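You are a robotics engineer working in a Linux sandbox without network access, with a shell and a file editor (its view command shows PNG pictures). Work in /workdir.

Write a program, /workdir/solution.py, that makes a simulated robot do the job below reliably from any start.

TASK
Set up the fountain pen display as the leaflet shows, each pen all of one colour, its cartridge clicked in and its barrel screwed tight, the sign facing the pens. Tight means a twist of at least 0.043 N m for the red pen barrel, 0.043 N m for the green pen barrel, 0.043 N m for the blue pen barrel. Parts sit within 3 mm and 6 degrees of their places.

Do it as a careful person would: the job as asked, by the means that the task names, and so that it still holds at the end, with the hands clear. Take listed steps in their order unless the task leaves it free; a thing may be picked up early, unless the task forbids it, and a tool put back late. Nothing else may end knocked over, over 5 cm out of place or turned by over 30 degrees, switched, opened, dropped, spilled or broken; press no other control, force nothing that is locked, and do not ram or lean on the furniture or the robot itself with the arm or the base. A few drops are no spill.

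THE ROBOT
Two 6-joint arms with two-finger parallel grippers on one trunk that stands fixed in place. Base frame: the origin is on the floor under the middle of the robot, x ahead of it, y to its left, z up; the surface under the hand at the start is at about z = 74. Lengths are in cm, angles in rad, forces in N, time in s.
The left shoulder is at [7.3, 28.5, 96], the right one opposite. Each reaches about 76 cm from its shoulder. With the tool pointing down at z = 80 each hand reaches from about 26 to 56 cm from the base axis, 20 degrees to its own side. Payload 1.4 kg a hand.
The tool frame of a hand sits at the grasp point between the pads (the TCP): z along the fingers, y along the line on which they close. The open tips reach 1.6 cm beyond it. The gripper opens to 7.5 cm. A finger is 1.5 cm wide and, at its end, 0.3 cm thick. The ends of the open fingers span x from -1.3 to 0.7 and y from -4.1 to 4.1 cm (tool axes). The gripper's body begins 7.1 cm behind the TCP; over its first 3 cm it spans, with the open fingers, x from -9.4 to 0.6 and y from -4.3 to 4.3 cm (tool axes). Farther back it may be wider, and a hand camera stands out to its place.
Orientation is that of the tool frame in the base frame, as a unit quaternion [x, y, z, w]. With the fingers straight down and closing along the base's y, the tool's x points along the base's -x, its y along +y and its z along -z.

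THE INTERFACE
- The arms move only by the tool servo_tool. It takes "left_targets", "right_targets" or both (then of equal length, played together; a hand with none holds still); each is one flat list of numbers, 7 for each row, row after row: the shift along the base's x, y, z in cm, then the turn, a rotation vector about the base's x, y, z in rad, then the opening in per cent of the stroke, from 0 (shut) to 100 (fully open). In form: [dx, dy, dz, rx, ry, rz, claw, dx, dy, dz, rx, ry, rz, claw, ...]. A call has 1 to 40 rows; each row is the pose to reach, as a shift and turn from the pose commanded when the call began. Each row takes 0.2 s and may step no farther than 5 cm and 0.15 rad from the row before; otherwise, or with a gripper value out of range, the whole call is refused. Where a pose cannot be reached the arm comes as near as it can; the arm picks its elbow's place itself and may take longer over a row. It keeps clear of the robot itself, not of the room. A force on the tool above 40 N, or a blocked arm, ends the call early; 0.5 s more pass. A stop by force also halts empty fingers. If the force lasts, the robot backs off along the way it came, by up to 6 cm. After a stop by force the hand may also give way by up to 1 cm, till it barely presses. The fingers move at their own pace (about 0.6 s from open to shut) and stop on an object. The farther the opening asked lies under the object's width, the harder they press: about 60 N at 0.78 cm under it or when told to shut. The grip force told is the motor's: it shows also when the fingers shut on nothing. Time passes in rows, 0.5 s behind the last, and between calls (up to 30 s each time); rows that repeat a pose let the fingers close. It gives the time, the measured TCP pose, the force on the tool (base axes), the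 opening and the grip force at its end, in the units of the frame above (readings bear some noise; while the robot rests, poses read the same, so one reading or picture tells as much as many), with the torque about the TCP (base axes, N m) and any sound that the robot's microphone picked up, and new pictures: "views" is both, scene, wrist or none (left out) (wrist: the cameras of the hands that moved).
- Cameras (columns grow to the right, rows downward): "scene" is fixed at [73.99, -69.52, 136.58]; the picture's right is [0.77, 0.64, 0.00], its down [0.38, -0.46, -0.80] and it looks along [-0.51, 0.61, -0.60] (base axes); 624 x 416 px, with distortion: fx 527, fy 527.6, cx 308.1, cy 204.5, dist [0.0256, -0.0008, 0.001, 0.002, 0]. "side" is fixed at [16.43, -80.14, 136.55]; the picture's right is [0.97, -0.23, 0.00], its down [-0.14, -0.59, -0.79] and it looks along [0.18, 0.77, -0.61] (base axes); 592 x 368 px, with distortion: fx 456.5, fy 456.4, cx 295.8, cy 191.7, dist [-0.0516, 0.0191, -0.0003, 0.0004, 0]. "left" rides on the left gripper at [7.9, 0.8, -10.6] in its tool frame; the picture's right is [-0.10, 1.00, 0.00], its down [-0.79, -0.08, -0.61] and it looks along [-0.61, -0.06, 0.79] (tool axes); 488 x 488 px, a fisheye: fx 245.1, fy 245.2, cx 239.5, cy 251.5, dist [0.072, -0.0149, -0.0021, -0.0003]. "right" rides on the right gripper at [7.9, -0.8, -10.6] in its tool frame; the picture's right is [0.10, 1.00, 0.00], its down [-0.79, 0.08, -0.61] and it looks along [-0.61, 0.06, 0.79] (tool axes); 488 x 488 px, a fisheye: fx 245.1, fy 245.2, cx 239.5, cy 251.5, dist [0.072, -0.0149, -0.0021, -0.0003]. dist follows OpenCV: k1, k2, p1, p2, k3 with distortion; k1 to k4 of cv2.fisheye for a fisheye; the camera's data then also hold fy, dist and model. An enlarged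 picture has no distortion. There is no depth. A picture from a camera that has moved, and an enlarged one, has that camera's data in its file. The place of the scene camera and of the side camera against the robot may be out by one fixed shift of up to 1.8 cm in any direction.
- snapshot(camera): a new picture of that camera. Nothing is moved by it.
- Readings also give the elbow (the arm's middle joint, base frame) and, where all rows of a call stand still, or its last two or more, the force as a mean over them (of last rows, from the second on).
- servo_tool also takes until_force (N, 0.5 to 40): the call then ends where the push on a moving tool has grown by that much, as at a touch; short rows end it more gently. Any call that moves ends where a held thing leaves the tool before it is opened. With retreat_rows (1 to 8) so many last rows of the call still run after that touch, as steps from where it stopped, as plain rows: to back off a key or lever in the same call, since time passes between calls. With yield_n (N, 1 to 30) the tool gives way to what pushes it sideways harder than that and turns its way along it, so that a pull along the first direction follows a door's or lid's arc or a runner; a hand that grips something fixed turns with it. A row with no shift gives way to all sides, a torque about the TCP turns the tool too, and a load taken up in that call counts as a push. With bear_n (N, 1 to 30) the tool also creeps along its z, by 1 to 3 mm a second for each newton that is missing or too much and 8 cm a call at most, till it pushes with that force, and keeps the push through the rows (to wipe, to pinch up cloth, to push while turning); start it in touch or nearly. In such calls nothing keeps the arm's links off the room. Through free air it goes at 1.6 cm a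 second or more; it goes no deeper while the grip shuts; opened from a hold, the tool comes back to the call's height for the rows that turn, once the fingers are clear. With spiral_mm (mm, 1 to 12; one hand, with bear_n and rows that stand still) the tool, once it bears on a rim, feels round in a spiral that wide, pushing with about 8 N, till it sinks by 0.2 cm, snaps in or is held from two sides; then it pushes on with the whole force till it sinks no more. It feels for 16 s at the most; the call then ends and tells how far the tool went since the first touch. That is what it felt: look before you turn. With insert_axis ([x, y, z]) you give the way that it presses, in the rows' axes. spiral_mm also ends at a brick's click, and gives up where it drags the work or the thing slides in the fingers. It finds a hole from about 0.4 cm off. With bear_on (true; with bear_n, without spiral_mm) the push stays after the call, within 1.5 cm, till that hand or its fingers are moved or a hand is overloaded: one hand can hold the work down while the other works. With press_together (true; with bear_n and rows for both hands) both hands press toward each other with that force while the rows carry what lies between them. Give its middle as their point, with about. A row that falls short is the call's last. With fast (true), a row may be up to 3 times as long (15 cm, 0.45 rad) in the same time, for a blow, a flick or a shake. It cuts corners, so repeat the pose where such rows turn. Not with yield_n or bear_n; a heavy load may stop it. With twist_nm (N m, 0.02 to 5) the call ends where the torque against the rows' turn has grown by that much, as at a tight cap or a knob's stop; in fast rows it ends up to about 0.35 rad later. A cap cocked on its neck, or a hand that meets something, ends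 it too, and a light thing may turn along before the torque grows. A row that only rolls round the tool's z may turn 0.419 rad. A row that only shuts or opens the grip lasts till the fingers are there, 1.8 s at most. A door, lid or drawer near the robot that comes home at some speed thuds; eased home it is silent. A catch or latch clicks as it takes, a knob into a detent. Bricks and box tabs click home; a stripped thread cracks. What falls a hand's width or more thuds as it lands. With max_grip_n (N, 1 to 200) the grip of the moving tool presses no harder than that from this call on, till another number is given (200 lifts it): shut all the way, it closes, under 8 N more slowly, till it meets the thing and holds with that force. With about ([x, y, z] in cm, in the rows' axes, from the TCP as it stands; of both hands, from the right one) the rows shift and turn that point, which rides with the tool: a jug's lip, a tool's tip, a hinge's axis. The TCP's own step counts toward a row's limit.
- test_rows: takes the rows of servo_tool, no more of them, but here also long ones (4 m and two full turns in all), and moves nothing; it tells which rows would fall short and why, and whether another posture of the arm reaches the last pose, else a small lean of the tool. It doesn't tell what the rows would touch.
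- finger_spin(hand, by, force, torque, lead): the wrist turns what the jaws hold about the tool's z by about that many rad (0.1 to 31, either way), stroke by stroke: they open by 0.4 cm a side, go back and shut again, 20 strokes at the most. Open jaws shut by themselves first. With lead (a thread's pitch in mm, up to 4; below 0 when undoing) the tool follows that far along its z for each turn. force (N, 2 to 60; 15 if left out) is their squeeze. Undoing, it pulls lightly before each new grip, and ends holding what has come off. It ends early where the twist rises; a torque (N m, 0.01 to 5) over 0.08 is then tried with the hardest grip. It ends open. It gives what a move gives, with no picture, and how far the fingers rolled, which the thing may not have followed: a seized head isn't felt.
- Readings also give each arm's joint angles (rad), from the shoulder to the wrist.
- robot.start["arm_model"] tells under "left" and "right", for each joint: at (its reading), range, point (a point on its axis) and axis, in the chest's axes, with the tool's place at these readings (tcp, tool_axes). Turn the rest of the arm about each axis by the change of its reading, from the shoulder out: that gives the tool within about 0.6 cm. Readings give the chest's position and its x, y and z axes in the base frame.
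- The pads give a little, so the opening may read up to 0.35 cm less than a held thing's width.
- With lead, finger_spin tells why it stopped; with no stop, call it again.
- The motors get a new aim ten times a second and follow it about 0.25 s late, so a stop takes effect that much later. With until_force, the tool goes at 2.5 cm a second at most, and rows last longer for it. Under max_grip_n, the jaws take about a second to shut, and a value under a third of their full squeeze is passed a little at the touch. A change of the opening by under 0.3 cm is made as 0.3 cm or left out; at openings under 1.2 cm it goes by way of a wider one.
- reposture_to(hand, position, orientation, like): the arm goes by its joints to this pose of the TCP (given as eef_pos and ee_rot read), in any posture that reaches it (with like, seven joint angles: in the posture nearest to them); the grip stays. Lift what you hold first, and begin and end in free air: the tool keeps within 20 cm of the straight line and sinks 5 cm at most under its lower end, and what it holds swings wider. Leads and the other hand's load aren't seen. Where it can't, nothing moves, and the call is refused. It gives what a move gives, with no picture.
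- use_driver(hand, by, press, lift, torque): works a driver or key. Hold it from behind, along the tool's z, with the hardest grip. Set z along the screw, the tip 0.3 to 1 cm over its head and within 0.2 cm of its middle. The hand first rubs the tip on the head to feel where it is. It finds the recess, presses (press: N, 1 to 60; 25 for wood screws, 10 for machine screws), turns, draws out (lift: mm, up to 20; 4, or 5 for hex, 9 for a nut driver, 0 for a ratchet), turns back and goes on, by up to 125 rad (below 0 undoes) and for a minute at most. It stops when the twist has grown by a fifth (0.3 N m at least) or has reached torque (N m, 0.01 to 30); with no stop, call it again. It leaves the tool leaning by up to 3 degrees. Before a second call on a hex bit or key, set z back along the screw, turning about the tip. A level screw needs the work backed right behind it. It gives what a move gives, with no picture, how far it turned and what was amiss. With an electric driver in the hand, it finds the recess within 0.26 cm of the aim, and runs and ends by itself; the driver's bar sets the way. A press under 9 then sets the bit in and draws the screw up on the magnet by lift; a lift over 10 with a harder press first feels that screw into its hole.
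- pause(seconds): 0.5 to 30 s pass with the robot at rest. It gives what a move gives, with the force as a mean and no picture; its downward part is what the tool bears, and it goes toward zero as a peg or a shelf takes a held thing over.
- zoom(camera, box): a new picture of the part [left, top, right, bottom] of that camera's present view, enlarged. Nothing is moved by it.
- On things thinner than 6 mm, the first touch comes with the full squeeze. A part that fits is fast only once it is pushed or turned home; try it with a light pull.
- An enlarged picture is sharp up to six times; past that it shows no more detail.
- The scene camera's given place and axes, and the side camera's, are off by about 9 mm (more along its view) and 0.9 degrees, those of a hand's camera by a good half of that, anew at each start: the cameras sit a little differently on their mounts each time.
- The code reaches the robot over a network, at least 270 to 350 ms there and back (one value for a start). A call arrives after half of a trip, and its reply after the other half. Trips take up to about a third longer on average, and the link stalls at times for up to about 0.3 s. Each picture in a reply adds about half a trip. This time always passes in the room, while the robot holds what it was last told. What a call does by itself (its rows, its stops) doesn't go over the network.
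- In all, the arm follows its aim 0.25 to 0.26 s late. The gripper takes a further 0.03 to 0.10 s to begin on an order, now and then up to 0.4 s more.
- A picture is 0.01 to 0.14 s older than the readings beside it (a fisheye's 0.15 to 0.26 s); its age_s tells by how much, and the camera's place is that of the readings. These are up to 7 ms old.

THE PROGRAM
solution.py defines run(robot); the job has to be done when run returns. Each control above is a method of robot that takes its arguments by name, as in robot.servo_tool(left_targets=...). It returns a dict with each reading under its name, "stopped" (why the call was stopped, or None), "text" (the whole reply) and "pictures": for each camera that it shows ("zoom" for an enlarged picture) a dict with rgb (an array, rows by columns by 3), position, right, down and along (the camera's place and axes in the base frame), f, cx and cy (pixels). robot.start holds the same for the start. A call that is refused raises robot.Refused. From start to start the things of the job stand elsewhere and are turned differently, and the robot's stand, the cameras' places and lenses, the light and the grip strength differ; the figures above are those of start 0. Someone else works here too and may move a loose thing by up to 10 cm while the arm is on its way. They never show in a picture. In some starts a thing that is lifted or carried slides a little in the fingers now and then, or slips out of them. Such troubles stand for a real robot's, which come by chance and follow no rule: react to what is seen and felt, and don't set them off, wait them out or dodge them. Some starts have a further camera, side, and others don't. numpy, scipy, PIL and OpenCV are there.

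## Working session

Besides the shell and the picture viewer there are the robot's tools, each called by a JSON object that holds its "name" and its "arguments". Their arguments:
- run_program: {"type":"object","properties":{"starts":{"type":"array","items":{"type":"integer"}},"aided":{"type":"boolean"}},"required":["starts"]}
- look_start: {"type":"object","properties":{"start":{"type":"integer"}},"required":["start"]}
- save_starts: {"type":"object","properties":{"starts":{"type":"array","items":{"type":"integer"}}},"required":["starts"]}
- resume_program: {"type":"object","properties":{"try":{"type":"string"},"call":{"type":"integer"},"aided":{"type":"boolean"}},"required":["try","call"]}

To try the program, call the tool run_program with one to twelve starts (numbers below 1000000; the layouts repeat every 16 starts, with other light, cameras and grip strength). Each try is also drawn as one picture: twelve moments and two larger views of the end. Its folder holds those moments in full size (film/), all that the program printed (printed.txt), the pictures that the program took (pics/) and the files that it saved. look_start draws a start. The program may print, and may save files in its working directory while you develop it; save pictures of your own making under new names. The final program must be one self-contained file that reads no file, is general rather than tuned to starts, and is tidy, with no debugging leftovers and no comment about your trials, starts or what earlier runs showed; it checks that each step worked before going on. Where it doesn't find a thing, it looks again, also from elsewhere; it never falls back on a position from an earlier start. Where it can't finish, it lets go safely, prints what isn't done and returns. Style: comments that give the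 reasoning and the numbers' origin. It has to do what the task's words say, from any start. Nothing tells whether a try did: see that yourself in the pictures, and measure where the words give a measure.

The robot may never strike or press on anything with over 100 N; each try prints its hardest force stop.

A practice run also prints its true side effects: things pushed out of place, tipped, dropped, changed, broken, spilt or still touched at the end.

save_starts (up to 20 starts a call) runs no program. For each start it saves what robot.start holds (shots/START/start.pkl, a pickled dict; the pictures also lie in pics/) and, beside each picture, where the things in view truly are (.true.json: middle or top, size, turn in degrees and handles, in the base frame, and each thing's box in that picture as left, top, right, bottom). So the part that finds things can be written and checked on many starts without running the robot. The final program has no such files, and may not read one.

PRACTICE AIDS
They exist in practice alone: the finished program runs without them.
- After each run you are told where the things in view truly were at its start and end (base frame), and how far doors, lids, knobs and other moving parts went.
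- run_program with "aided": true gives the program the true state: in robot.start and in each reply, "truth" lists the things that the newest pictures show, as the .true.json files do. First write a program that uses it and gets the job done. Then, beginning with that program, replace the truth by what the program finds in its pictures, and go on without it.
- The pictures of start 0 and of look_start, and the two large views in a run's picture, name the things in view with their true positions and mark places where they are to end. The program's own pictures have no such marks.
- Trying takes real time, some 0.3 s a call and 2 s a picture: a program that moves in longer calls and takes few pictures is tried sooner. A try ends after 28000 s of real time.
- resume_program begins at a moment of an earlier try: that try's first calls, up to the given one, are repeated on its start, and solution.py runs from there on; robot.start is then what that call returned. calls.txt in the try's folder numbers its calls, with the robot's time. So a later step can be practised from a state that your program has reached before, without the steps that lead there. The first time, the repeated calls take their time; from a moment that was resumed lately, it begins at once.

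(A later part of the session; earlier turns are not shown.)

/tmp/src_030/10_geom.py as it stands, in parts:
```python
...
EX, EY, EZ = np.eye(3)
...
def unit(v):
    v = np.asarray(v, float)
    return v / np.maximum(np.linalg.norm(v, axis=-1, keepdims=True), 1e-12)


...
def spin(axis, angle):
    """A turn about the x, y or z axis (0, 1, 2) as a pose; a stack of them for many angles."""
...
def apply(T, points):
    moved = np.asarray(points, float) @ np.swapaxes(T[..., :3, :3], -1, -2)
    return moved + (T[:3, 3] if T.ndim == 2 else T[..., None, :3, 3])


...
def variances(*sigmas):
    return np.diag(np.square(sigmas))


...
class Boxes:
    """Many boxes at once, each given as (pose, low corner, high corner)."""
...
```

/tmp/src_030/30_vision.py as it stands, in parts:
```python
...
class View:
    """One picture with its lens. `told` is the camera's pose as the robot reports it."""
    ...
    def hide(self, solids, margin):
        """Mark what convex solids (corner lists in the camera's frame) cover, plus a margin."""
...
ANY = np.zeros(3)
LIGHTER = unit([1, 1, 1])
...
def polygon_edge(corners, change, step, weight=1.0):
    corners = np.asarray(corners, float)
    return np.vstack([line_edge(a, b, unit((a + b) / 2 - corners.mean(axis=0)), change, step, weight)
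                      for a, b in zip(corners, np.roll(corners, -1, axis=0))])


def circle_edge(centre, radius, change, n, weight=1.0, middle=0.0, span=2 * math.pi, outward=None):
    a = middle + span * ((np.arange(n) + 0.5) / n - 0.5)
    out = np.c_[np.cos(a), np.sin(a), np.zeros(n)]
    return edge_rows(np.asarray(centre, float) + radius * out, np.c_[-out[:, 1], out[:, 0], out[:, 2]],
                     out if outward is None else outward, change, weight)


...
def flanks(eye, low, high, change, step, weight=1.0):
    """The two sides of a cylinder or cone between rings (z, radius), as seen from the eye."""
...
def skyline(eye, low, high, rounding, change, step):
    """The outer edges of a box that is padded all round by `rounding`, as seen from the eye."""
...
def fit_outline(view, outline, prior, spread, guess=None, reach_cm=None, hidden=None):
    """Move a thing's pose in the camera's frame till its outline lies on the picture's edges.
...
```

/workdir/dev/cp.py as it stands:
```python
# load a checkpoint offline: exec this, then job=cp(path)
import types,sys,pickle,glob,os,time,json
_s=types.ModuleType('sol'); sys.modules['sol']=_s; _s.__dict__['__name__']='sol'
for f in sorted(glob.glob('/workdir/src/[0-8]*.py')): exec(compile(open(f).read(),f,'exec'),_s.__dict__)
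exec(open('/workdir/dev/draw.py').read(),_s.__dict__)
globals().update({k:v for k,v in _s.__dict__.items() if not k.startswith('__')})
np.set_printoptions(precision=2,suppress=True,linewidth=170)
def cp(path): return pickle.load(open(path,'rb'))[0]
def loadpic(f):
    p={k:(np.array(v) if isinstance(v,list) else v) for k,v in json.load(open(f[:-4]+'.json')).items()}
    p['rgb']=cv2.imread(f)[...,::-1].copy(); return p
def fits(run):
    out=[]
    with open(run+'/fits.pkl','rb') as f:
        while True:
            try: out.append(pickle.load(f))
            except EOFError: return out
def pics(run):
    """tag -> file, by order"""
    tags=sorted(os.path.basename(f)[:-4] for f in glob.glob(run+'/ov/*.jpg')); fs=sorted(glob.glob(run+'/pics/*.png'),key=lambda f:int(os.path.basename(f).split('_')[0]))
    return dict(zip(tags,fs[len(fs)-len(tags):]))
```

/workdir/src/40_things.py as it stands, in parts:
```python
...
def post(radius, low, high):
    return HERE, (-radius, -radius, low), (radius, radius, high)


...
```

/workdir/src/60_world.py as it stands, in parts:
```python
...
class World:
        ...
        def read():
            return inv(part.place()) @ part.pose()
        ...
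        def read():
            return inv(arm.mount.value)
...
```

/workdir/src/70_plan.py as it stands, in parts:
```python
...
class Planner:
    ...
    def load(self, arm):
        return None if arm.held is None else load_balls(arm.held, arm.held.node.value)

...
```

```bash
cd /workdir; dev/F 030_start106 1700 1800
```

```text
 710 1508 scene sees nib holder 1.00/130 d [-0 0 -0] r [-0 -0 0]
 710 1508 scene sees stand 1.00/149 d [-0 0 0] r [0 0 0]
 710 1508 scene sees sign 0.81/117 d [0.5 0.3 0.1] r [0 -0.1 0.3]
 711 1508 side sees stand 1.00/153 d [-0 -0 0] r [-0 -0 -0]
 711 1508 side sees sign 0.99/112 d [-0.3 -0.3 -0] r [-0 0.1 0.1]
 711 1508 > slide_in left sign
 711 1508 > close_in left [0 0 1.5] 0.12
 712 1513 left 7 rows at [45.8 9.1 86.3] miss mm [0.6 -2.2 6.2]
 713 1513 left sees stand 1.00/131 d [-0.1 -0.3 0.3] r [0 -0 0]
 713 1513 left sees sign 0.85/104 d [0 0 0] r [-0 0 0]
 714 1513 scene sees nib holder 1.00/125 d [-0 0 -0] r [-0 -0 0]
 714 1513 scene sees stand 1.00/170 d [-0 -0 0] r [0 0 0]
 714 1513 scene sees sign 0.85/130 d [0.1 -0.3 -0.1] r [0 0 0.1]
 715 1513 side sees stand 1.00/155 d [-0 -0 0] r [-0 -0 -0]
 715 1513 side sees sign 0.96/106 d [-0.1 -0.2 0] r [0 0 0]
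 716 1517 left 6 rows at [45.8 9.3 85.9] miss mm [1 -0.2 2.6]
 717 1517 left sees sign 0.88/104 d [0 -0 0] r [-0 -0 0]
 718 1517 scene sees sign 0.87/130 d [0.1 0.1 0] r [0 0 0]
 719 1517 side sees sign 0.96/106 d [-0 -0.1 0] r [0 0 -0]
 720 1521 left 6 rows at [45.6 9.3 85] miss mm [-0.7 -1 0.9]
 721 1528 left 28 rows at [46.3 9.3 83.5] miss mm [-0.7 -0.7 -1.6]
 722 1529 left 3 rows at [46.4 9.3 83.6] miss mm [0.8 -0.1 0.9]
 723 1529 left sees sign 0.95/64 d [-0.1 0.6 0.3] r [0.1 0.4 0.2]
 724 1529 scene sees nib holder 1.00/70 d [-0 -0 -0] r [-0 0 -0]
 724 1529 scene sees stand 1.00/162 d [0 0 0] r [-0 0 0]
 724 1529 scene sees sign 0.97/72 d [0.6 0.4 0.1] r [-0.1 -0.2 0.3]
 725 1529 side MISSES barrel holder 0.79/94
 725 1529 side sees sign 1.00/54 d [-0 -0.1 -0.2] r [0.1 -0.1 -0.1]
 725 1529 > press_in left sign
 725 1529 > push_home left sign
 726 1532 left 4 rows at [46.4 9.3 83.6] miss mm [1.5 -0.4 -0.4]
 727 1534 left 4 rows at [46.5 9.3 83.6] miss mm [0.4 0.3 0.8]
 727 1534 > let_go left
 728 1536 left grip (1.72,) -> gap 1.71 force 0.0
 728 1536 > rise left sign
 729 1538 left 8 rows at [46.2 9.4 86.8] miss mm [-2.9 1.4 -7.1]
 729 1538 > inspect left sign
 730 1538 left sees sign 0.88/138 d [-5 -0.7 3.9] r [-0.2 0.7 -0.5]
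 731 1538 scene sees nib holder 1.00/73 d [-0 -0 -0] r [-0 0 0]
 731 1538 scene sees sign 0.73/126 d [4.4 8.3 0] r [-1.6 2.9 0.7]
 732 1538 side sees stand 0.79/162 d [0 -0 -0] r [-0 -0 0]
 732 1538 side sees sign 1.00/94 d [0.5 -6.5 0.7] r [1.8 -3.2 -0.4]
 732 1538 OFF BAD sign aside 0.77 height -0.55 + 0.00 lean 0.4
 732 1538 TROUBLE the sign does not sit right
 732 1538 > recover sign 1
 732 1538 > free_hands sign
 732 1538 > back_off left
 735 1545 left 11 rows at [46.2 9.4 91.7] miss mm [-0.5 -0.2 -3]
 735 1545 > follow_stand
 736 1545 scene sees stand 1.00/146 d [-0 -0 0] r [0 0 0]
 736 1545 > sees sign
 736 1545 > go_and_see left [46.57 8.73 80]
 737 1547 left 3 rows at [45.9 11.4 91] miss mm [0.4 -0 -1]
 738 1547 > recognise left <sol.View object at 0x7f3913817430> stand
 739 1547 left sees barrel holder 1.00/44 d [0.1 -0.2 0.1] r [0 0 0]
 739 1547 left sees sign 0.97/106 d [-2.2 -0.4 -2.4] r [0.1 1.3 0.2]
 739 1547 > install sign
 739 1547 > fetch sign
 739 1547 > pick right sign grip(tilt 30 w 0.40 span 0.40 c 1.0) 1.90
 739 1547 > reach_for right sign grip(tilt 30 w 0.40 span 0.40 c 1.0) 1.90
 740 1556 left 19 rows at [22.9 49.7 99.1] miss mm [-0.5 -2.5 0.8]
 741 1562 right 26 rows at [46.6 3.1 89.8] miss mm [0.4 -1.1 1.5]
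 742 1562 right sees stand 0.78/135 d [0.7 -0.1 0.5] r [0.1 -0 -0.1]
 742 1562 right sees sign 0.90/134 d [-0.3 2.5 0.8] r [-0.1 -0.6 -0.1]
 742 1562 > close_in right [0 0 1.6] 0.25
 743 1566 right 8 rows at [46.6 3.3 86.2] miss mm [0.2 -0.2 -1.1]
 744 1566 right sees stand 1.00/91 d [-0.2 2.5 0.4] r [-0.1 -0.2 0.1]
 744 1566 right sees sign 0.90/136 d [-0.1 -0.2 -0.1] r [-0.1 0.1 0]
 745 1568 right 5 rows at [46.7 3.3 84] miss mm [1 -0 3.5]
 745 1568 > shut_on right sign grip(tilt 30 w 0.40 span 0.40 c 1.0)
 746 1570 right grip (0, 50) -> gap 0.32 force 51.0
 747 1573 right 11 rows at [46.4 3.3 88] miss mm [-2.3 -0.6 -8.8]
 748 1573 right sees stand 1.00/103 d [0.8 -0.1 0.4] r [0.1 -0 0]
 748 1573 right sees nib holder 1.00/25 d [-0.3 0.1 -0.1] r [-0 0 -0]
 748 1573 right sees sign 0.85/67 d [0.1 0.3 0.2] r [0.3 -0.5 0.1]
 748 1573 > set_in right sign
 749 1575 right 2 rows at [46.6 3.4 87.5] miss mm [0.6 -1.4 -1.1]
 750 1575 right sees stand 1.00/102 d [-0.5 0.7 -0.2] r [-0.1 -0 -0]
 750 1575 right sees nib holder 1.00/24 d [-0.1 -0 -0] r [-0 -0 -0]
 750 1575 right sees sign 0.79/67 d [0.1 0.8 0.4] r [0 -0.7 0.1]
 751 1575 right sees nib holder 1.00/23 d [-0.1 -0 0] r [-0 -0 -0]
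 751 1575 right sees stand 1.00/129 d [-0.1 -0 -0] r [-0 0 -0]
 751 1575 right sees sign 0.85/66 d [0 -0.1 0] r [-0 -0.1 -0]
 752 1575 scene sees nib holder 1.00/128 d [-0 0 -0] r [-0 -0 0]
 752 1575 scene sees stand 1.00/153 d [-0 0 -0] r [-0 0 0]
```

```bash
cd /workdir; dev/F 030_start106 1895 1975 | grep -v "sees \(stand\|nib holder\|barrel holder\)"; echo; dev/F 030_start111 1862 1900 | grep -v "sees \(stand\|nib holder\|barrel holder\)"
```

```text
 793 1643 > close_in left [-0.15 1.26 0.97] 0.15
 794 1648 left 9 rows at [39.3 5.7 88.6] miss mm [0.8 0.6 2.6]
 795 1648 left sees bottle 0.85/89 d [1 -0.8 6.1] r [-0.4 0.1 3.7]
 796 1650 left 6 rows at [38.7 5.2 87.9] miss mm [-1.8 0.8 -2.5]
 797 1650 left sees bottle 0.81/66 d [-0.2 -0.1 0.4] r [0 0 0.1]
 798 1654 left 7 rows at [39 4.9 88.1] miss mm [1.1 -1.5 0.7]
 799 1654 left sees bottle 0.78/78 d [-0.1 -0.2 0.2] r [0 -0 0]
 799 1654 > close_in left [-0.7 3.85 2.78] 0.12
 800 1658 left 15 rows at [39.3 1.8 85.6] miss mm [-1.8 1.8 -0.7]
 801 1658 left sees bottle 0.78/65 d [0.2 1.8 -2.5] r [0.2 3 0.8]
 802 1664 left 20 rows at [39.4 2.1 85.8] miss mm [-1.3 -0.1 0.7]
 803 1664 left sees bottle 0.67/68 d [-0.2 0 0.1] r [0.1 0.1 0]
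 804 1669 left 19 rows at [39.5 2 85.7] miss mm [-0.3 -0.7 -0.4]
 805 1669 left sees bottle 0.66/68 d [-0.1 -0.1 0.1] r [0 0 0.1]
 806 1675 left 20 rows at [39.6 2 85.7] miss mm [1.2 -0.1 -0.6]
 807 1675 left sees bottle 0.68/68 d [-0.2 -0.1 0.1] r [0 0 0.1]
 807 1675 > shut_on left bottle grip(tilt 59 w 4.00 span 4.00 c 1.6)
 808 1678 left grip (0, 25) -> gap 4.09 force 23.8
 808 1678 > let_go right 1.00
 809 1680 right grip (3.55,) -> gap 3.46 force 0.0
 810 1683 right 11 rows at [36.5 -4.3 89.8] miss mm [5.1 3.2 7.5]
 811 1683 left sees bottle 0.67/75 d [0.2 -0.5 0.2] r [-0.5 0.3 -3]
 811 1683 > set_in left bottle
 812 1692 right 25 rows at [23.1 -49.8 98.7] miss mm [1.3 1.8 -2.7]
 812 1692 TROUBLE the left hand cannot set the bottle in place
 812 1692 > recover bottle 1
 812 1692 > free_hands bottle
 812 1692 > back_off left
 815 1696 left 10 rows at [39 2.1 89.8] miss mm [-5.5 3.6 -9.9]
 815 1696 > follow_stand
 816 1696 > install bottle
 816 1696 > fetch bottle
 816 1696 > hand_over left bottle
 816 1696 > lay_down left
 817 1700 left 13 rows at [37 -1.2 81.8] miss mm [-1 -0.2 -1.4]
 818 1700 left sees bottle 0.64/99 d [-0.4 0.1 -0.1] r [0.4 -0.1 -0.5]
 819 1704 left 11 rows at [37 -1.5 78.2] miss mm [2.1 -3 5.2]
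 819 1704 > let_go left
 820 1706 left grip (5.459999999999999,) -> gap 5.46 force 0.0
 820 1706 > rise left bottle
 821 1709 left 13 rows at [37.3 -1.9 84.9] miss mm [2.3 -3.3 3.6]
 821 1709 > find [bottle]
 822 1716 left 29 rows at [23.1 50.2 99.3] miss mm [1.2 2.2 3.1]
 824 1716 scene sees bottle 0.76/124 d [0 0.2 -0.2] r [-0 0 -0]
 824 1716 > pick left bottle grip(tilt -0 w 4.00 span 4.00 c 0.2) 5.50
 824 1716 > reach_for left bottle grip(tilt -0 w 4.00 span 4.00 c 0.2) 5.50
 826 1729 left 28 rows at [37.9 -1.7 85.4] miss mm [0.5 0.4 2.5]
 827 1729 left MISSES bottle 0.48/124
 828 1729 scene sees bottle 0.71/124 d [0 0 -0] r [-0 0 -0]
 828 1729 > close_in left [0 0 1.6] 0.25
 829 1733 left 8 rows at [38 -1.8 81.6] miss mm [1.3 -1.1 0.2]
 830 1733 left MISSES bottle 0.55/124
 831 1733 scene sees bottle 0.69/98 d [-0 0 0] r [-0 0 0]
 832 1737 left 9 rows at [37.9 -1.7 77.5] miss mm [0.6 0.5 1.5]
 832 1737 > shut_on left bottle grip(tilt -0 w 4.00 span 4.00 c 0.2)
 833 1740 left grip (0, 25) -> gap 3.95 force 25.2
 834 1743 left 14 rows at [37.5 -1.3 82.8] miss mm [-3 4 -11.8]
 835 1743 left MISSES bottle 0.57/102
 835 1743 > set_in left bottle
 837 1757 left 38 rows at [51 22.2 84.4] miss mm [1.9 2.7 5.7]
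 838 1757 left sees bottle 0.73/102 d [0.8 -1.1 -0.7] r [-1 -1.8 0.6]
 839 1757 left sees bottle 0.70/100 d [0 -0.1 0.1] r [-0 -0 0]
 840 1757 scene sees bottle 0.91/90 d [0.2 0.1 0.3] r [0 0.2 0.1]

 808 1604 side MISSES sign 0.17/189
 808 1604 > slide_in left sign
 808 1604 > close_in left [0 0 1.5] 0.12
 809 1609 left 9 rows at [37.8 -10.1 85.7] miss mm [1.4 2.1 2.7]
 810 1609 left sees sign 0.96/74 d [0.9 -4.9 0.9] r [7.3 2 -3.2]
 811 1609 scene sees sign 0.97/160 d [4.5 -6.6 -12.9] r [0.6 10.8 3.2]
 812 1609 side sees sign 1.00/135 d [0.8 -0.8 -0.8] r [-0.1 0.1 -0]
 812 1609 TROUBLE the left arm cannot reach along its way
 812 1609 > recover sign 1
 812 1609 > free_hands sign
 812 1609 > back_off left
 815 1616 left 11 rows at [37.5 -9.9 89.5] miss mm [-1.5 2.4 -8.8]
 815 1616 > follow_stand
 816 1616 > install sign
 816 1616 > fetch sign
 816 1616 > set_in left sign
 817 1618 left 7 rows at [38.5 -11.3 88.2] miss mm [-0.1 -1.4 4.9]
 818 1618 left MISSES stand 0.23/90
 818 1618 left MISSES barrel holder 0.72/136
 818 1618 left sees sign 0.87/61 d [0.2 0.7 0.2] r [-0 0.2 0.3]
 819 1618 left MISSES barrel holder 0.64/224
 819 1618 left sees sign 0.97/60 d [-1.6 4.3 0.8] r [1.3 5.9 -1.1]
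 820 1618 scene sees sign 0.92/140 d [2.6 13.4 -6.9] r [1.6 2.1 -0.8]
 821 1618 side sees sign 0.93/148 d [-18 3.3 5.1] r [-2.7 -7.9 1.5]
 821 1618 > slide_in left sign
 821 1618 > close_in left [0 0 1.5] 0.12
```

```bash
cd /workdir; dev/V 030_start106 4 0.75 803 811 818 824 827 830 835 839
```

```text
(no output)
```

View /workdir/dev/a.png

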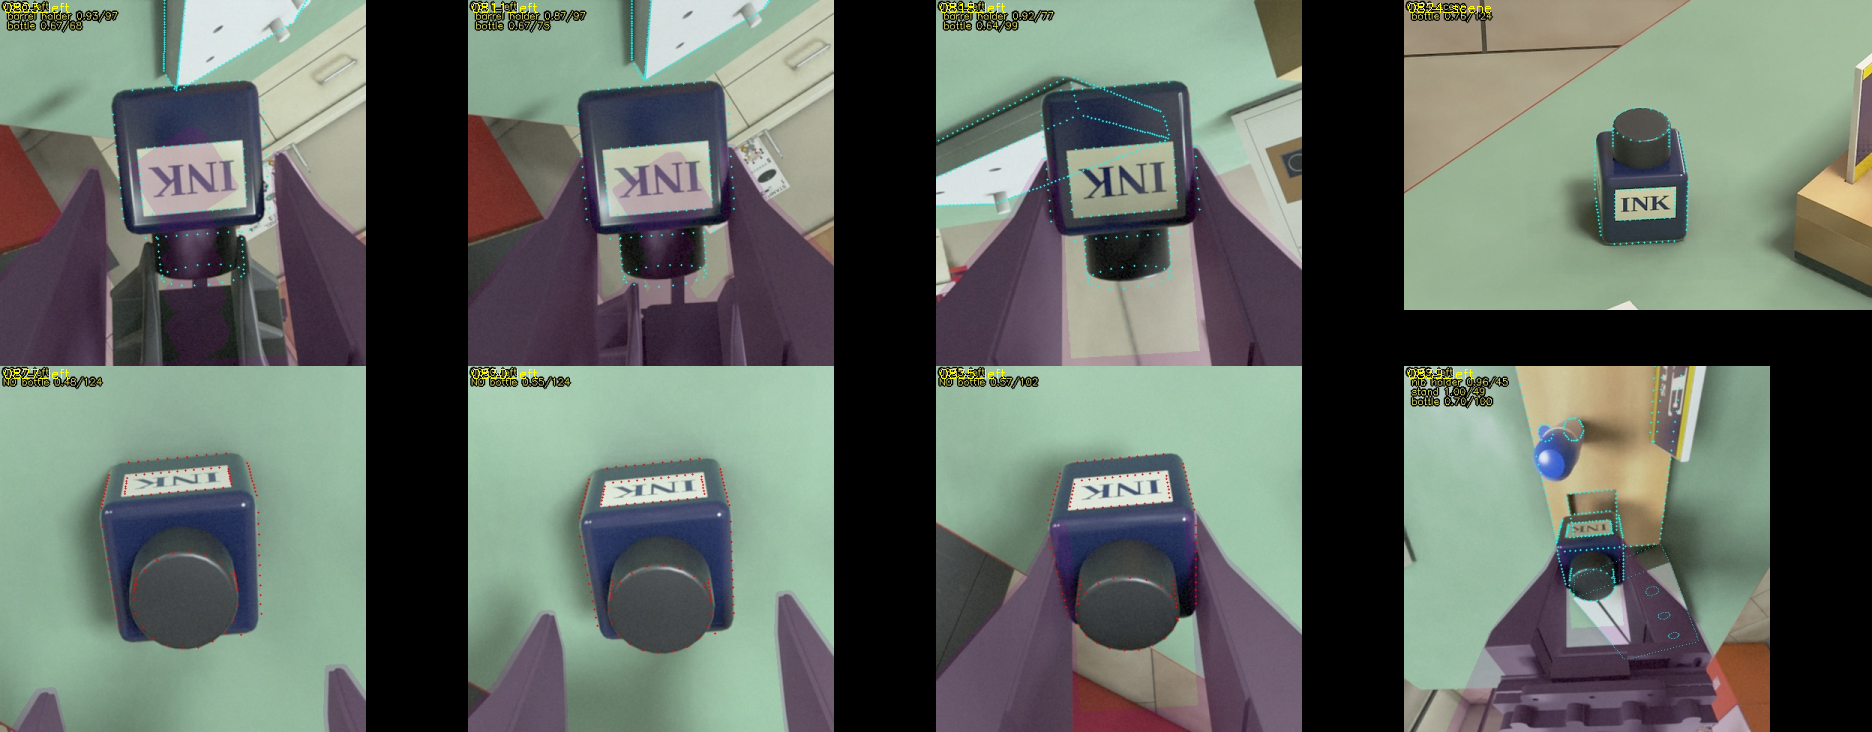

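```bash
cd /workdir; sed -n 1,110p src/30_vision.py | grep -v '^$' | head -120; sed -n 258,313p src/30_vision.py
```

```text
# ----------------------------------------------------------------------------------------------
# Pictures, and fitting a known outline to one.
# ----------------------------------------------------------------------------------------------
# Typical tints as (log R/G, log B/G), with the picture balanced so that the table has its own.
TINTS = {"table": (-0.27, -0.21), "white": (0.0, 0.0), "wood": (0.2, -0.42),
         "red": (0.8, 0.0), "green": (-0.68, -0.56), "blue": (-0.35, 0.55)}
SHADES = list(TINTS) + ["dark", "unseen"]
class View:
    """One picture with its lens. `told` is the camera's pose as the robot reports it."""
    def __init__(self, picture):
        self.rgb = np.asarray(picture["rgb"], np.float32)
        self.size = np.array(self.rgb.shape[1::-1])
        axes = np.array([picture["right"], picture["down"], picture["along"]], float).T
        self.told = pose(Rotation.from_matrix(axes).as_matrix(), picture["position"])
        self.f = np.array([picture["f"], picture.get("fy", picture["f"])], float)
        self.centre = np.array([picture["cx"], picture["cy"]], float)
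        self.dist = None if picture.get("dist") is None else np.asarray(picture["dist"], float)
        self.fisheye = picture.get("model") == "fisheye"
        self.hidden = np.zeros(self.rgb.shape[:2], np.uint8)
        self._blurred = {}
    def pixels(self, points):
        """Points in the camera's frame -> pixels."""
        P = np.asarray(points, float)
        if self.fisheye:
            r = np.maximum(np.hypot(P[..., 0], P[..., 1]), 1e-9)
            t = np.minimum(np.arctan2(r, P[..., 2]), 1.5)
            k1, k2, k3, k4 = self.dist[:4]
            t2 = t * t
            bent = t * (1 + t2 * (k1 + t2 * (k2 + t2 * (k3 + t2 * k4))))
            return P[..., :2] * (bent / r)[..., None] * self.f + self.centre
        u = P[..., :2] / np.maximum(P[..., 2:], 0.05)
        if self.dist is not None:
            k1, k2, p1, p2 = self.dist[:4]
            x, y = u[..., 0], u[..., 1]
            r2 = np.minimum(x * x + y * y, 2.0)
            s = 1 + k1 * r2 + k2 * r2 * r2
            u = np.stack([x * s + 2 * p1 * x * y + p2 * (r2 + 2 * x * x),
                          y * s + p1 * (r2 + 2 * y * y) + 2 * p2 * x * y], -1)
        return u * self.f + self.centre
    def blurred(self, sigma):
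        if sigma not in self._blurred:
            self._blurred[sigma] = cv2.GaussianBlur(self.rgb, (0, 0), sigma)
        return self._blurred[sigma]
    def sample(self, uv, sigma=0.7):
        uv = np.asarray(uv, np.float32)
        grid = uv.reshape(len(uv), -1, 2)
        found = cv2.remap(self.blurred(sigma), grid[..., 0], grid[..., 1], cv2.INTER_LINEAR,
                          borderMode=cv2.BORDER_REPLICATE)
        return found.reshape(uv.shape[:-1] + (3,))
    def shows(self, uv):
        """Which pixels lie in the picture and are not behind the robot."""
        inside = np.all((uv > 2) & (uv < self.size - 3), axis=-1)
        if self.fisheye:
            inside &= np.linalg.norm(uv - self.centre, axis=-1) < 0.6 * self.size[0]
        at = np.clip(uv, 0, self.size - 1).astype(int)
        return inside & (self.hidden[at[..., 1], at[..., 0]] == 0)
    def hide(self, solids, margin):
        """Mark what convex solids (corner lists in the camera's frame) cover, plus a margin."""
        for corners in solids:
            corners = corners[corners[:, 2] > 0.5]
            if len(corners) < 3:
                continue
            hull = cv2.convexHull(np.clip(self.pixels(corners), -9999, 9999).astype(np.int32))
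            cv2.fillConvexPoly(self.hidden, hull, 1)
            rim = margin * self.f[0] / np.linalg.norm(corners, axis=1).mean()
            cv2.polylines(self.hidden, [hull], True, 1, int(min(2 * rim + 2, 200)))
    def shades(self, uv, table):
        """The index in SHADES of what each pixel shows, given the table's colour in this camera."""
        rgb = self.sample(uv)
        level = np.log(rgb + 8) - np.log(table + 8)
        tint = level[..., ::2] - level[..., 1:2] + TINTS["table"]
        found = np.argmin([np.square(tint - typical).sum(axis=-1) for typical in TINTS.values()], axis=0)
        found[rgb.max(axis=-1) < 0.27 * table.max()] = SHADES.index("dark")
        found[~self.shows(uv)] = SHADES.index("unseen")
        return found
# How the colour changes when an edge is crossed outward; ANY accepts every change.
ANY = np.zeros(3)
LIGHTER = unit([1, 1, 1])
LEAVING = {"red": unit([-2, 1, 1]), "green": unit([1, -2, 1]), "blue": unit([1, 1, -2])}
def edge_rows(points, along, outward, change, weight=1.0):
    """An outline is an array with one row per sample: place, tangent, outward, change, weight."""
    rows = np.zeros((len(points), 13))
    rows[:, :3], rows[:, 3:6], rows[:, 6:9] = points, along, outward
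    rows[:, 9:12], rows[:, 12] = change, weight
    return rows
def line_edge(a, b, outward, change, step, weight=1.0):
    a, b = np.asarray(a, float), np.asarray(b, float)
    n = max(2, round(norm(b - a) / step))
    part = (np.arange(n) + 1) / (n + 1)
    return edge_rows(a + np.outer(part, b - a), unit(b - a), outward, change, weight)
def fit_outline(view, outline, prior, spread, guess=None, reach_cm=None, hidden=None):
    """Move a thing's pose in the camera's frame till its outline lies on the picture's edges.

    outline(eye) gives the edges seen from a point of the thing's frame. The pose is expected at
    `prior` with covariance `spread`. hidden(points, eye) tells which samples other things cover.
    """
    T = prior if guess is None else guess
    # A seventh unknown lets the whole outline swell, as blur and exposure make it do.
    stiffness = np.diag(np.r_[np.zeros(6), 1 / 0.4 ** 2])
    stiffness[:6, :6] = inv(spread + 1e-10 * np.eye(6))
    reach, swell = None, 0.0
    while True:
        eye = inv(T)[:3, 3]
        edges = outline(eye)
        P = apply(T, edges[:, :3])
        uv = view.pixels(P)
        seen = view.shows(uv) & (P[:, 2] > 1)
        if hidden and seen.any():
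            seen[seen] = ~hidden(edges[seen, :3], eye)
        if seen.sum() < 8:
            return Fit(T)
        edges, uv, per_cm = edges[seen], uv[seen], view.f[0] / np.median(np.linalg.norm(P[seen], axis=1))
        tangent, outward = (view.pixels(apply(T, edges[:, :3] + 0.01 * edges[:, k:k + 3])) - uv for k in (3, 6))
        normal = unit(np.c_[-tangent[:, 1], tangent[:, 0]])
        normal *= np.where((normal * outward).sum(axis=1) < 0, -1, 1)[:, None]
        finest = max(2.5, 0.05 * per_cm)
        if reach is None:
            J = pixel_slopes(view, T, edges[:, :3], normal)[1]
            likely = 2.5 * math.sqrt(np.percentile(((J @ spread) * J).sum(axis=1), 80))
            reach = max(min(likely, (reach_cm or 1.2) * per_cm, 70), 1.6 * finest)
        offsets, strengths = find_edges(view, uv, normal, edges[:, 9:12], reach)
        strengths *= view.shows(uv[:, None] + offsets[..., None] * normal[:, None])
        row = np.arange(len(uv))
        for part in (0.5, 0.28, 0.18):
            scale = part * reach
            now, J = pixel_slopes(view, T, edges[:, :3], normal)
            J = np.c_[J, np.ones(len(J))]
            miss = offsets - ((now - uv) * normal).sum(axis=1)[:, None] - swell
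            trust = np.minimum(strengths / 0.15, 1) / (1 + (miss / (1.5 * scale)) ** 2) ** 2
            best = trust.argmax(axis=1)
            miss, trust = miss[row, best], trust[row, best]
            # Neighbouring samples share their errors, so each counts for a quarter.
            w = 0.25 * trust * edges[:, 12] / scale ** 2
            info, pull = J.T @ (J * w[:, None]), J.T @ (w * miss)
            step = np.linalg.solve(info + stiffness, pull + stiffness @ np.r_[gap_between(T, prior), -swell])
            T, swell = nudge(T, step[:6]), swell + step[6]
        if reach <= finest:
            break
        reach = max(finest, 0.55 * reach)
    good = (np.abs(miss) < 0.5 * finest) & (strengths[row, best] > 0)
    pull = pull - info @ step - stiffness[6] * swell
    share = info[:6, 6] / (info[6, 6] + stiffness[6, 6])
    sizes, axes = np.linalg.eigh(info[:6, :6] - np.outer(share, info[6, :6]))
    sizes, axes = np.sqrt(sizes[sizes > 1e-3]), axes[:, sizes > 1e-3]
    return Fit(T, axes.T * sizes[:, None], axes.T @ (pull[:6] - share * pull[6]) / sizes,
               float(np.average(good, weights=edges[:, 12])), int(good.sum()), len(good))
```

```bash
cd /workdir; cat > dev/b5.py <<'EOF'
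exec(open('/workdir/dev/cp.py').read())
data=[]
for run in sorted(glob.glob('/workdir/runs/030_*')+glob.glob('/workdir/runs/029_*')):
    P=pics(run); n={'hand':0,'fixed':0}
    for tag,name,T,ag,cam,par in fits(run):
        if name!='bottle' or tag not in P: continue
        kind='hand' if tag[5:] in('left','right') else 'fixed'
        if par is not None or n[kind]>=(3 if kind=='hand' else 1): continue
        n[kind]+=1; data.append((View(loadpic(P[tag])),T,ag,kind,run[-8:]+tag))
print(len(data),sum(d[3]=='hand' for d in data))
def outline(p):
    LW,Z0,Z1,LP,H,R,SH,CAP,TOP=p
    LABEL=[(-LW,-H-LP,Z0),(LW,-H-LP,Z0),(LW,-H-LP,Z1),(-LW,-H-LP,Z1)]
    boxes=[post(H,0,SH),post(CAP,SH,TOP+0.05)]
    def f(eye):
        labels=[polygon_edge(apply(turned,LABEL),-LIGHTER,0.25) for turned in spin(2,np.arange(4)*math.pi/2) if unit(eye-2.5*EZ)@turned[:3,1]<-0.27]
        inner=H-R
        body=skyline(eye,(-inner,-inner,R),(inner,inner,SH-R),R,LIGHTER,0.3)
        body=body[~Boxes(boxes[1:]).hide(body[:,:3],eye,-0.05)]
        cap=np.vstack([circle_edge((0,0,TOP),CAP,ANY,20),flanks(eye,(SH+0.1,CAP),(TOP-0.05,CAP),ANY,0.25)])
        behind=cap[:,:3]+20*unit(cap[:,:3]-eye)
        cap[Boxes(boxes[:1]).hide(behind,eye,0.0),12]=0.2
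        return np.vstack(labels+[body,cap])
    return f
S=variances(0.2,0.2,0.2,0.03,0.03,0.03)
def ev(p,show=False):
    o=outline(p); a=np.array([fit_outline(v,o,T,S).agree for v,T,*_ in data]); h=np.array([d[3]=='hand' for d in data])
    if show: print('hand %.3f min %.2f fixed %.3f min %.2f'%(a[h].mean(),a[h].min(),a[~h].mean(),a[~h].min()),np.round(p,2),flush=True)
    return a.mean()
p=np.array([1.38,1.57,3.33,0,2,0.3,4,1.3,5.55]); best=ev(p,1)
for step in (0.08,0.05,0.03):
    for k in (0,1,2,3,8,7,6,5,4):
        for sg in (1,-1):
            moved=False
            while True:
                q=p.copy(); q[k]+=sg*step; v=ev(q)
                if v>best+0.001: p,best,moved=q,v,True
                else: break
            if moved: break
    ev(p,1)
EOF
timeout 575 python dev/b5.py
```

```text
41 24
hand 0.693 min 0.34 fixed 0.808 min 0.72 [1.38 1.57 3.33 0.   2.   0.3  4.   1.3  5.55]
hand 0.809 min 0.32 fixed 0.909 min 0.82 [1.46 1.41 3.33 0.   2.   0.38 3.92 1.3  5.55]
hand 0.847 min 0.30 fixed 0.902 min 0.83 [1.46 1.46 3.33 0.   2.   0.38 3.97 1.3  5.55]
hand 0.898 min 0.34 fixed 0.904 min 0.78 [1.43 1.46 3.3  0.   2.   0.41 3.97 1.33 5.55]
```

```bash
cd /workdir; python - <<'EOF'
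import json,glob
for s in sorted(glob.glob('shots/*/pics/*scene*.true.json'))[:16]:
    d=json.load(open(s)); d=d if isinstance(d,list) else d.get('things',d)
    for t in d:
        if 'ink' in str(t.get('name','')).lower() or 'bottle' in str(t.get('name','')).lower(): print(s.split('/')[1],{k:v for k,v in t.items() if k!='box'})
EOF
```

```text
0 {'name': 'square ink bottle', 'centre': [30.3, -7.1, 76.8], 'size': [4.0, 4.0, 5.6], 'yaw': -156.0, 'tilt': 0, 'foot_top_z': [74.0, 79.6]}
0 {'name': 'red ink cartridge', 'centre': [29.9, -40.4, 76.9], 'size': [0.7, 0.7, 3.8], 'yaw': -88.0, 'tilt': 0, 'foot_top_z': [75.0, 78.8]}
0 {'name': 'green ink cartridge', 'centre': [29.6, -30.0, 76.9], 'size': [0.7, 0.7, 3.8], 'yaw': -88.0, 'tilt': 0, 'foot_top_z': [75.0, 78.8]}
0 {'name': 'blue ink cartridge', 'centre': [29.7, -35.2, 76.9], 'size': [0.7, 0.7, 3.8], 'yaw': -88.0, 'tilt': 0, 'foot_top_z': [75.0, 78.8]}
1 {'name': 'square ink bottle', 'centre': [64.3, -37.7, 76.8], 'size': [4.0, 4.0, 5.6], 'yaw': -3.0, 'tilt': 0, 'foot_top_z': [74.0, 79.6]}
1 {'name': 'red ink cartridge', 'centre': [42.2, -32.0, 76.9], 'size': [0.7, 0.7, 3.8], 'yaw': -119.0, 'tilt': 0, 'foot_top_z': [75.0, 78.8]}
1 {'name': 'green ink cartridge', 'centre': [47.2, -22.9, 76.9], 'size': [0.7, 0.7, 3.8], 'yaw': -119.0, 'tilt': 0, 'foot_top_z': [75.0, 78.8]}
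1 {'name': 'blue ink cartridge', 'centre': [44.7, -27.5, 76.9], 'size': [0.7, 0.7, 3.8], 'yaw': -119.0, 'tilt': 0, 'foot_top_z': [75.0, 78.8]}
10 {'name': 'square ink bottle', 'centre': [68.3, -22.9, 76.8], 'size': [4.0, 4.0, 5.6], 'yaw': -130.0, 'tilt': 0, 'foot_top_z': [74.0, 79.6]}
10 {'name': 'red ink cartridge', 'centre': [41.8, -21.4, 76.9], 'size': [0.7, 0.7, 3.8], 'yaw': -109.0, 'tilt': 0, 'foot_top_z': [75.0, 78.8]}
10 {'name': 'green ink cartridge', 'centre': [45.1, -11.6, 76.9], 'size': [0.7, 0.7, 3.8], 'yaw': -109.0, 'tilt': 0, 'foot_top_z': [75.0, 78.8]}
10 {'name': 'blue ink cartridge', 'centre': [43.4, -16.5, 76.9], 'size': [0.7, 0.7, 3.8], 'yaw': -109.0, 'tilt': 0, 'foot_top_z': [75.0, 78.8]}
11 {'name': 'square ink bottle', 'centre': [40.2, -32.1, 76.8], 'size': [4.0, 4.0, 5.6], 'yaw': -153.0, 'tilt': 0, 'foot_top_z': [74.0, 79.6]}
11 {'name': 'red ink cartridge', 'centre': [48.5, -40.7, 76.9], 'size': [0.7, 0.7, 3.8], 'yaw': -111.0, 'tilt': 0, 'foot_top_z': [75.0, 78.8]}
11 {'name': 'green ink cartridge', 'centre': [52.2, -30.9, 76.9], 'size': [0.7, 0.7, 3.8], 'yaw': -111.0, 'tilt': 0, 'foot_top_z': [75.0, 78.8]}
11 {'name': 'blue ink cartridge', 'centre': [50.3, -35.8, 76.9], 'size': [0.7, 0.7, 3.8], 'yaw': -111.0, 'tilt': 0, 'foot_top_z': [75.0, 78.8]}
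12 {'name': 'square ink bottle', 'centre': [59.0, -13.8, 76.8], 'size': [4.0, 4.0, 5.6], 'yaw': -165.0, 'tilt': 0, 'foot_top_z': [74.0, 79.6]}
12 {'name': 'red ink cartridge', 'centre': [56.3, -40.8, 76.9], 'size': [0.7, 0.7, 3.8], 'yaw': -79.0, 'tilt': 0, 'foot_top_z': [75.0, 78.8]}
12 {'name': 'green ink cartridge', 'centre': [54.3, -30.6, 76.9], 'size': [0.7, 0.7, 3.8], 'yaw': -79.0, 'tilt': 0, 'foot_top_z': [75.0, 78.8]}
12 {'name': 'blue ink cartridge', 'centre': [55.3, -35.7, 76.9], 'size': [0.7, 0.7, 3.8], 'yaw': -79.0, 'tilt': 0, 'foot_top_z': [75.0, 78.8]}
13 {'name': 'square ink bottle', 'centre': [40.7, -8.6, 76.8], 'size': [4.0, 4.0, 5.6], 'yaw': 96.0, 'tilt': 0, 'foot_top_z': [74.0, 79.6]}
13 {'name': 'red ink cartridge', 'centre': [49.8, -35.3, 76.9], 'size': [0.7, 0.7, 3.8], 'yaw': -55.0, 'tilt': 0, 'foot_top_z': [75.0, 78.8]}
13 {'name': 'green ink cartridge', 'centre': [43.8, -26.8, 76.9], 'size': [0.7, 0.7, 3.8], 'yaw': -55.0, 'tilt': 0, 'foot_top_z': [75.0, 78.8]}
13 {'name': 'blue ink cartridge', 'centre': [46.8, -31.1, 76.9], 'size': [0.7, 0.7, 3.8], 'yaw': -55.0, 'tilt': 0, 'foot_top_z': [75.0, 78.8]}
14 {'name': 'square ink bottle', 'centre': [63.4, -27.0, 76.8], 'size': [4.0, 4.0, 5.6], 'yaw': 41.0, 'tilt': 0, 'foot_top_z': [74.0, 79.6]}
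14 {'name': 'red ink cartridge', 'centre': [47.7, -45.1, 76.9], 'size': [0.7, 0.7, 3.8], 'yaw': -99.0, 'tilt': 0, 'foot_top_z': [75.0, 78.8]}
14 {'name': 'green ink cartridge', 'centre': [49.4, -34.8, 76.9], 'size': [0.7, 0.7, 3.8], 'yaw': -99.0, 'tilt': 0, 'foot_top_z': [75.0, 78.8]}
14 {'name': 'blue ink cartridge', 'centre': [48.5, -40.0, 76.9], 'size': [0.7, 0.7, 3.8], 'yaw': -99.0, 'tilt': 0, 'foot_top_z': [75.0, 78.8]}
15 {'name': 'square ink bottle', 'centre': [31.2, -38.1, 76.8], 'size': [4.0, 4.0, 5.6], 'yaw': 146.0, 'tilt': 0, 'foot_top_z': [74.0, 79.6]}
15 {'name': 'red ink cartridge', 'centre': [48.4, -33.4, 76.9], 'size': [0.7, 0.7, 3.8], 'yaw': -104.0, 'tilt': 0, 'foot_top_z': [75.0, 78.8]}
15 {'name': 'green ink cartridge', 'centre': [50.8, -23.3, 76.9], 'size': [0.7, 0.7, 3.8], 'yaw': -104.0, 'tilt': 0, 'foot_top_z': [75.0, 78.8]}
15 {'name': 'blue ink cartridge', 'centre': [49.6, -28.4, 76.9], 'size': [0.7, 0.7, 3.8], 'yaw': -104.0, 'tilt': 0, 'foot_top_z': [75.0, 78.8]}
2 {'name': 'square ink bottle', 'centre': [59.9, -16.3, 76.8], 'size': [4.0, 4.0, 5.6], 'yaw': 174.0, 'tilt': 0, 'foot_top_z': [74.0, 79.6]}
2 {'name': 'red ink cartridge', 'centre': [41.8, -18.8, 76.9], 'size': [0.7, 0.7, 3.8], 'yaw': -101.0, 'tilt': 0, 'foot_top_z': [75.0, 78.8]}
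2 {'name': 'green ink cartridge', 'centre': [43.7, -8.6, 76.9], 'size': [0.7, 0.7, 3.8], 'yaw': -101.0, 'tilt': 0, 'foot_top_z': [75.0, 78.8]}
2 {'name': 'blue ink cartridge', 'centre': [42.7, -13.7, 76.9], 'size': [0.7, 0.7, 3.8], 'yaw': -101.0, 'tilt': 0, 'foot_top_z': [75.0, 78.8]}
3 {'name': 'square ink bottle', 'centre': [31.3, -22.6, 76.8], 'size': [4.0, 4.0, 5.6], 'yaw': -129.0, 'tilt': 0, 'foot_top_z': [74.0, 79.6]}
3 {'name': 'red ink cartridge', 'centre': [46.7, -39.9, 76.9], 'size': [0.7, 0.7, 3.8], 'yaw': -109.0, 'tilt': 0, 'foot_top_z': [75.0, 78.8]}
3 {'name': 'green ink cartridge', 'centre': [50.1, -30.1, 76.9], 'size': [0.7, 0.7, 3.8], 'yaw': -109.0, 'tilt': 0, 'foot_top_z': [75.0, 78.8]}
3 {'name': 'blue ink cartridge', 'centre': [48.4, -35.0, 76.9], 'size': [0.7, 0.7, 3.8], 'yaw': -109.0, 'tilt': 0, 'foot_top_z': [75.0, 78.8]}
4 {'name': 'square ink bottle', 'centre': [59.1, -20.0, 76.8], 'size': [4.0, 4.0, 5.6], 'yaw': -41.0, 'tilt': 0, 'foot_top_z': [74.0, 79.6]}
4 {'name': 'red ink cartridge', 'centre': [41.4, -31.2, 76.9], 'size': [0.7, 0.7, 3.8], 'yaw': -97.0, 'tilt': 0, 'foot_top_z': [75.0, 78.8]}
4 {'name': 'green ink cartridge', 'centre': [42.7, -20.9, 76.9], 'size': [0.7, 0.7, 3.8], 'yaw': -97.0, 'tilt': 0, 'foot_top_z': [75.0, 78.8]}
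4 {'name': 'blue ink cartridge', 'centre': [42.1, -26.0, 76.9], 'size': [0.7, 0.7, 3.8], 'yaw': -97.0, 'tilt': 0, 'foot_top_z': [75.0, 78.8]}
5 {'name': 'square ink bottle', 'centre': [31.1, -20.7, 76.8], 'size': [4.0, 4.0, 5.6], 'yaw': 110.0, 'tilt': 0, 'foot_top_z': [74.0, 79.6]}
5 {'name': 'red ink cartridge', 'centre': [43.0, -35.7, 76.9], 'size': [0.7, 0.7, 3.8], 'yaw': -98.0, 'tilt': 0, 'foot_top_z': [75.0, 78.8]}
5 {'name': 'green ink cartridge', 'centre': [44.5, -25.4, 76.9], 'size': [0.7, 0.7, 3.8], 'yaw': -98.0, 'tilt': 0, 'foot_top_z': [75.0, 78.8]}
5 {'name': 'blue ink cartridge', 'centre': [43.7, -30.6, 76.9], 'size': [0.7, 0.7, 3.8], 'yaw': -98.0, 'tilt': 0, 'foot_top_z': [75.0, 78.8]}
6 {'name': 'square ink bottle', 'centre': [40.3, -17.0, 76.8], 'size': [4.0, 4.0, 5.6], 'yaw': -165.0, 'tilt': 0, 'foot_top_z': [74.0, 79.6]}
6 {'name': 'red ink cartridge', 'centre': [43.1, -37.9, 76.9], 'size': [0.7, 0.7, 3.8], 'yaw': -100.0, 'tilt': 0, 'foot_top_z': [75.0, 78.8]}
6 {'name': 'green ink cartridge', 'centre': [44.8, -27.6, 76.9], 'size': [0.7, 0.7, 3.8], 'yaw': -100.0, 'tilt': 0, 'foot_top_z': [75.0, 78.8]}
6 {'name': 'blue ink cartridge', 'centre': [43.9, -32.7, 76.9], 'size': [0.7, 0.7, 3.8], 'yaw': -100.0, 'tilt': 0, 'foot_top_z': [75.0, 78.8]}
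7 {'name': 'square ink bottle', 'centre': [42.6, -19.7, 76.8], 'size': [4.0, 4.0, 5.6], 'yaw': -27.0, 'tilt': 0, 'foot_top_z': [74.0, 79.6]}
7 {'name': 'red ink cartridge', 'centre': [49.0, -38.5, 76.9], 'size': [0.7, 0.7, 3.8], 'yaw': -90.0, 'tilt': 0, 'foot_top_z': [75.0, 78.8]}
7 {'name': 'green ink cartridge', 'centre': [49.0, -28.1, 76.9], 'size': [0.7, 0.7, 3.8], 'yaw': -90.0, 'tilt': 0, 'foot_top_z': [75.0, 78.8]}
7 {'name': 'blue ink cartridge', 'centre': [49.0, -33.3, 76.9], 'size': [0.7, 0.7, 3.8], 'yaw': -90.0, 'tilt': 0, 'foot_top_z': [75.0, 78.8]}
8 {'name': 'square ink bottle', 'centre': [42.8, -0.5, 76.8], 'size': [4.0, 4.0, 5.6], 'yaw': 24.0, 'tilt': 0, 'foot_top_z': [74.0, 79.6]}
8 {'name': 'red ink cartridge', 'centre': [35.3, -28.3, 76.9], 'size': [0.7, 0.7, 3.8], 'yaw': -106.0, 'tilt': 0, 'foot_top_z': [75.0, 78.8]}
8 {'name': 'green ink cartridge', 'centre': [38.2, -18.3, 76.9], 'size': [0.7, 0.7, 3.8], 'yaw': -106.0, 'tilt': 0, 'foot_top_z': [75.0, 78.8]}
8 {'name': 'blue ink cartridge', 'centre': [36.7, -23.3, 76.9], 'size': [0.7, 0.7, 3.8], 'yaw': -106.0, 'tilt': 0, 'foot_top_z': [75.0, 78.8]}
9 {'name': 'square ink bottle', 'centre': [32.1, -25.8, 76.8], 'size': [4.0, 4.0, 5.6], 'yaw': -20.0, 'tilt': 0, 'foot_top_z': [74.0, 79.6]}
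9 {'name': 'red ink cartridge', 'centre': [44.2, -39.2, 76.9], 'size': [0.7, 0.7, 3.8], 'yaw': -106.0, 'tilt': 0, 'foot_top_z': [75.0, 78.8]}
9 {'name': 'green ink cartridge', 'centre': [47.0, -29.2, 76.9], 'size': [0.7, 0.7, 3.8], 'yaw': -106.0, 'tilt': 0, 'foot_top_z': [75.0, 78.8]}
9 {'name': 'blue ink cartridge', 'centre': [45.6, -34.2, 76.9], 'size': [0.7, 0.7, 3.8], 'yaw': -106.0, 'tilt': 0, 'foot_top_z': [75.0, 78.8]}
```

```bash
cd /workdir; sed -i 's/^p=np.array(\[1.38.*$/p=np.array([1.43,1.46,3.3,0,2,0.4,3.98,1.33,5.55]); best=ev(p,1)/; s/for step in (0.08,0.05,0.03)/for step in (0.03,0.02,0.02)/' dev/b5.py; cat >> dev/b5.py <<'EOF'
o=outline(p); a=[(round(fit_outline(v,o,T,S).agree,2),round(ag,2),tag) for v,T,ag,k,tag in data]; print(sorted(a)[:6])
EOF
timeout 575 python dev/b5.py; dev/F 030_start100 1300 1346 | grep -v "sees \(stand\|nib holder\|barrel holder\)" | tail -32
```

```text
41 24
hand 0.899 min 0.34 fixed 0.904 min 0.78 [1.43 1.46 3.3  0.   2.   0.4  3.98 1.33 5.55]
hand 0.889 min 0.34 fixed 0.941 min 0.83 [1.43 1.46 3.33 0.   2.   0.4  3.98 1.33 5.52]
hand 0.899 min 0.34 fixed 0.957 min 0.85 [1.43 1.48 3.33 0.02 1.98 0.4  3.98 1.33 5.5 ]
hand 0.927 min 0.34 fixed 0.960 min 0.86 [1.41 1.5  3.33 0.02 1.98 0.4  4.   1.33 5.5 ]
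[(0.34, 0.64, '_start410081_left'), (0.86, 0.77, 'start1050040_scene'), (0.9, 0.79, '_start350085_right'), (0.91, 0.6, '_start980857_left'), (0.91, 0.72, 'start1110861_right'), (0.92, 0.61, '_start341024_left')]
 549 967 side sees green nib unit 0.85/79 d [0 -0 -0] r [0 0 -0.1]
 549 967 side sees green cartridge 0.88/49 d [0 0 0] r [0 0 -0]
 549 967 side sees green barrel 0.95/33 d [-0.1 -0.1 -0.3] r [2.2 0.5 0]
 550 971 right 7 rows at [55.4 -4.8 89.7] miss mm [-0.8 0.5 -1.2]
 551 971 right sees green nib unit 0.74/79 d [0 -0 0] r [-0 0 0]
 551 971 right sees green cartridge 0.88/51 d [0 -0 0] r [-0 -0 0]
 551 971 right sees green barrel 0.97/49 d [0.5 -1.4 2.1] r [-3.4 0.1 -2.5]
 552 971 scene sees green barrel 0.90/30 d [1.5 -1.2 -0.2] r [1.1 -1.4 -1.9]
 553 971 side sees green nib unit 0.84/79 d [-0 -0 -0] r [0 0 0]
 553 971 side sees green cartridge 0.85/48 d [-0 0 0] r [0 0 0]
 553 971 side sees green barrel 1.00/33 d [-0.1 -0.1 -0.1] r [0.2 -0 0.1]
 554 975 right 7 rows at [55.7 -5.1 90.2] miss mm [0.7 0.6 3.5]
 555 975 right sees green nib unit 0.75/78 d [0 -0 -0] r [-0 0 0]
 555 975 right sees green cartridge 0.90/59 d [0 -0.1 0] r [-0 -0 -0]
 555 975 right sees green barrel 0.83/55 d [-0.1 0.1 0] r [-0.1 -0.1 -0]
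 556 975 scene sees green barrel 0.93/27 d [-0.1 0.1 0] r [0 -0 0]
 557 975 side sees green nib unit 0.83/79 d [0 -0 -0] r [0 0 -0.1]
 557 975 side sees green cartridge 0.89/53 d [-0 0 0] r [0 0 0]
 557 975 side sees green barrel 1.00/33 d [-0.1 0 -0.1] r [0.1 -0 -0.1]
 558 979 right 7 rows at [55.7 -5.3 90] miss mm [1 -1.4 1.7]
 559 979 right MISSES nib holder 0.70/59
 559 979 right sees green nib unit 0.78/78 d [0 0 0] r [-0 0 0]
 559 979 right sees green cartridge 0.89/55 d [0 0.1 -0] r [-0 0 0]
 559 979 right sees green barrel 0.85/55 d [-0 0 0] r [-0 -0 0]
 560 979 scene sees green barrel 0.96/27 d [-0.1 0 0] r [0 -0 0]
 561 979 side sees green nib unit 0.85/79 d [0 -0 -0] r [0 0 -0.1]
 561 979 side sees green cartridge 0.91/45 d [-0 0 0] r [0 0 0]
 561 979 side sees green barrel 0.98/33 d [-0.1 0 -0] r [0.1 -0 -0.1]
 562 983 right 6 rows at [56.3 -4.8 89.4] miss mm [6.7 3.4 9.4]
 562 983 TROUBLE the green barrel rests on the cartridge
 562 983 > recover green barrel 1
```

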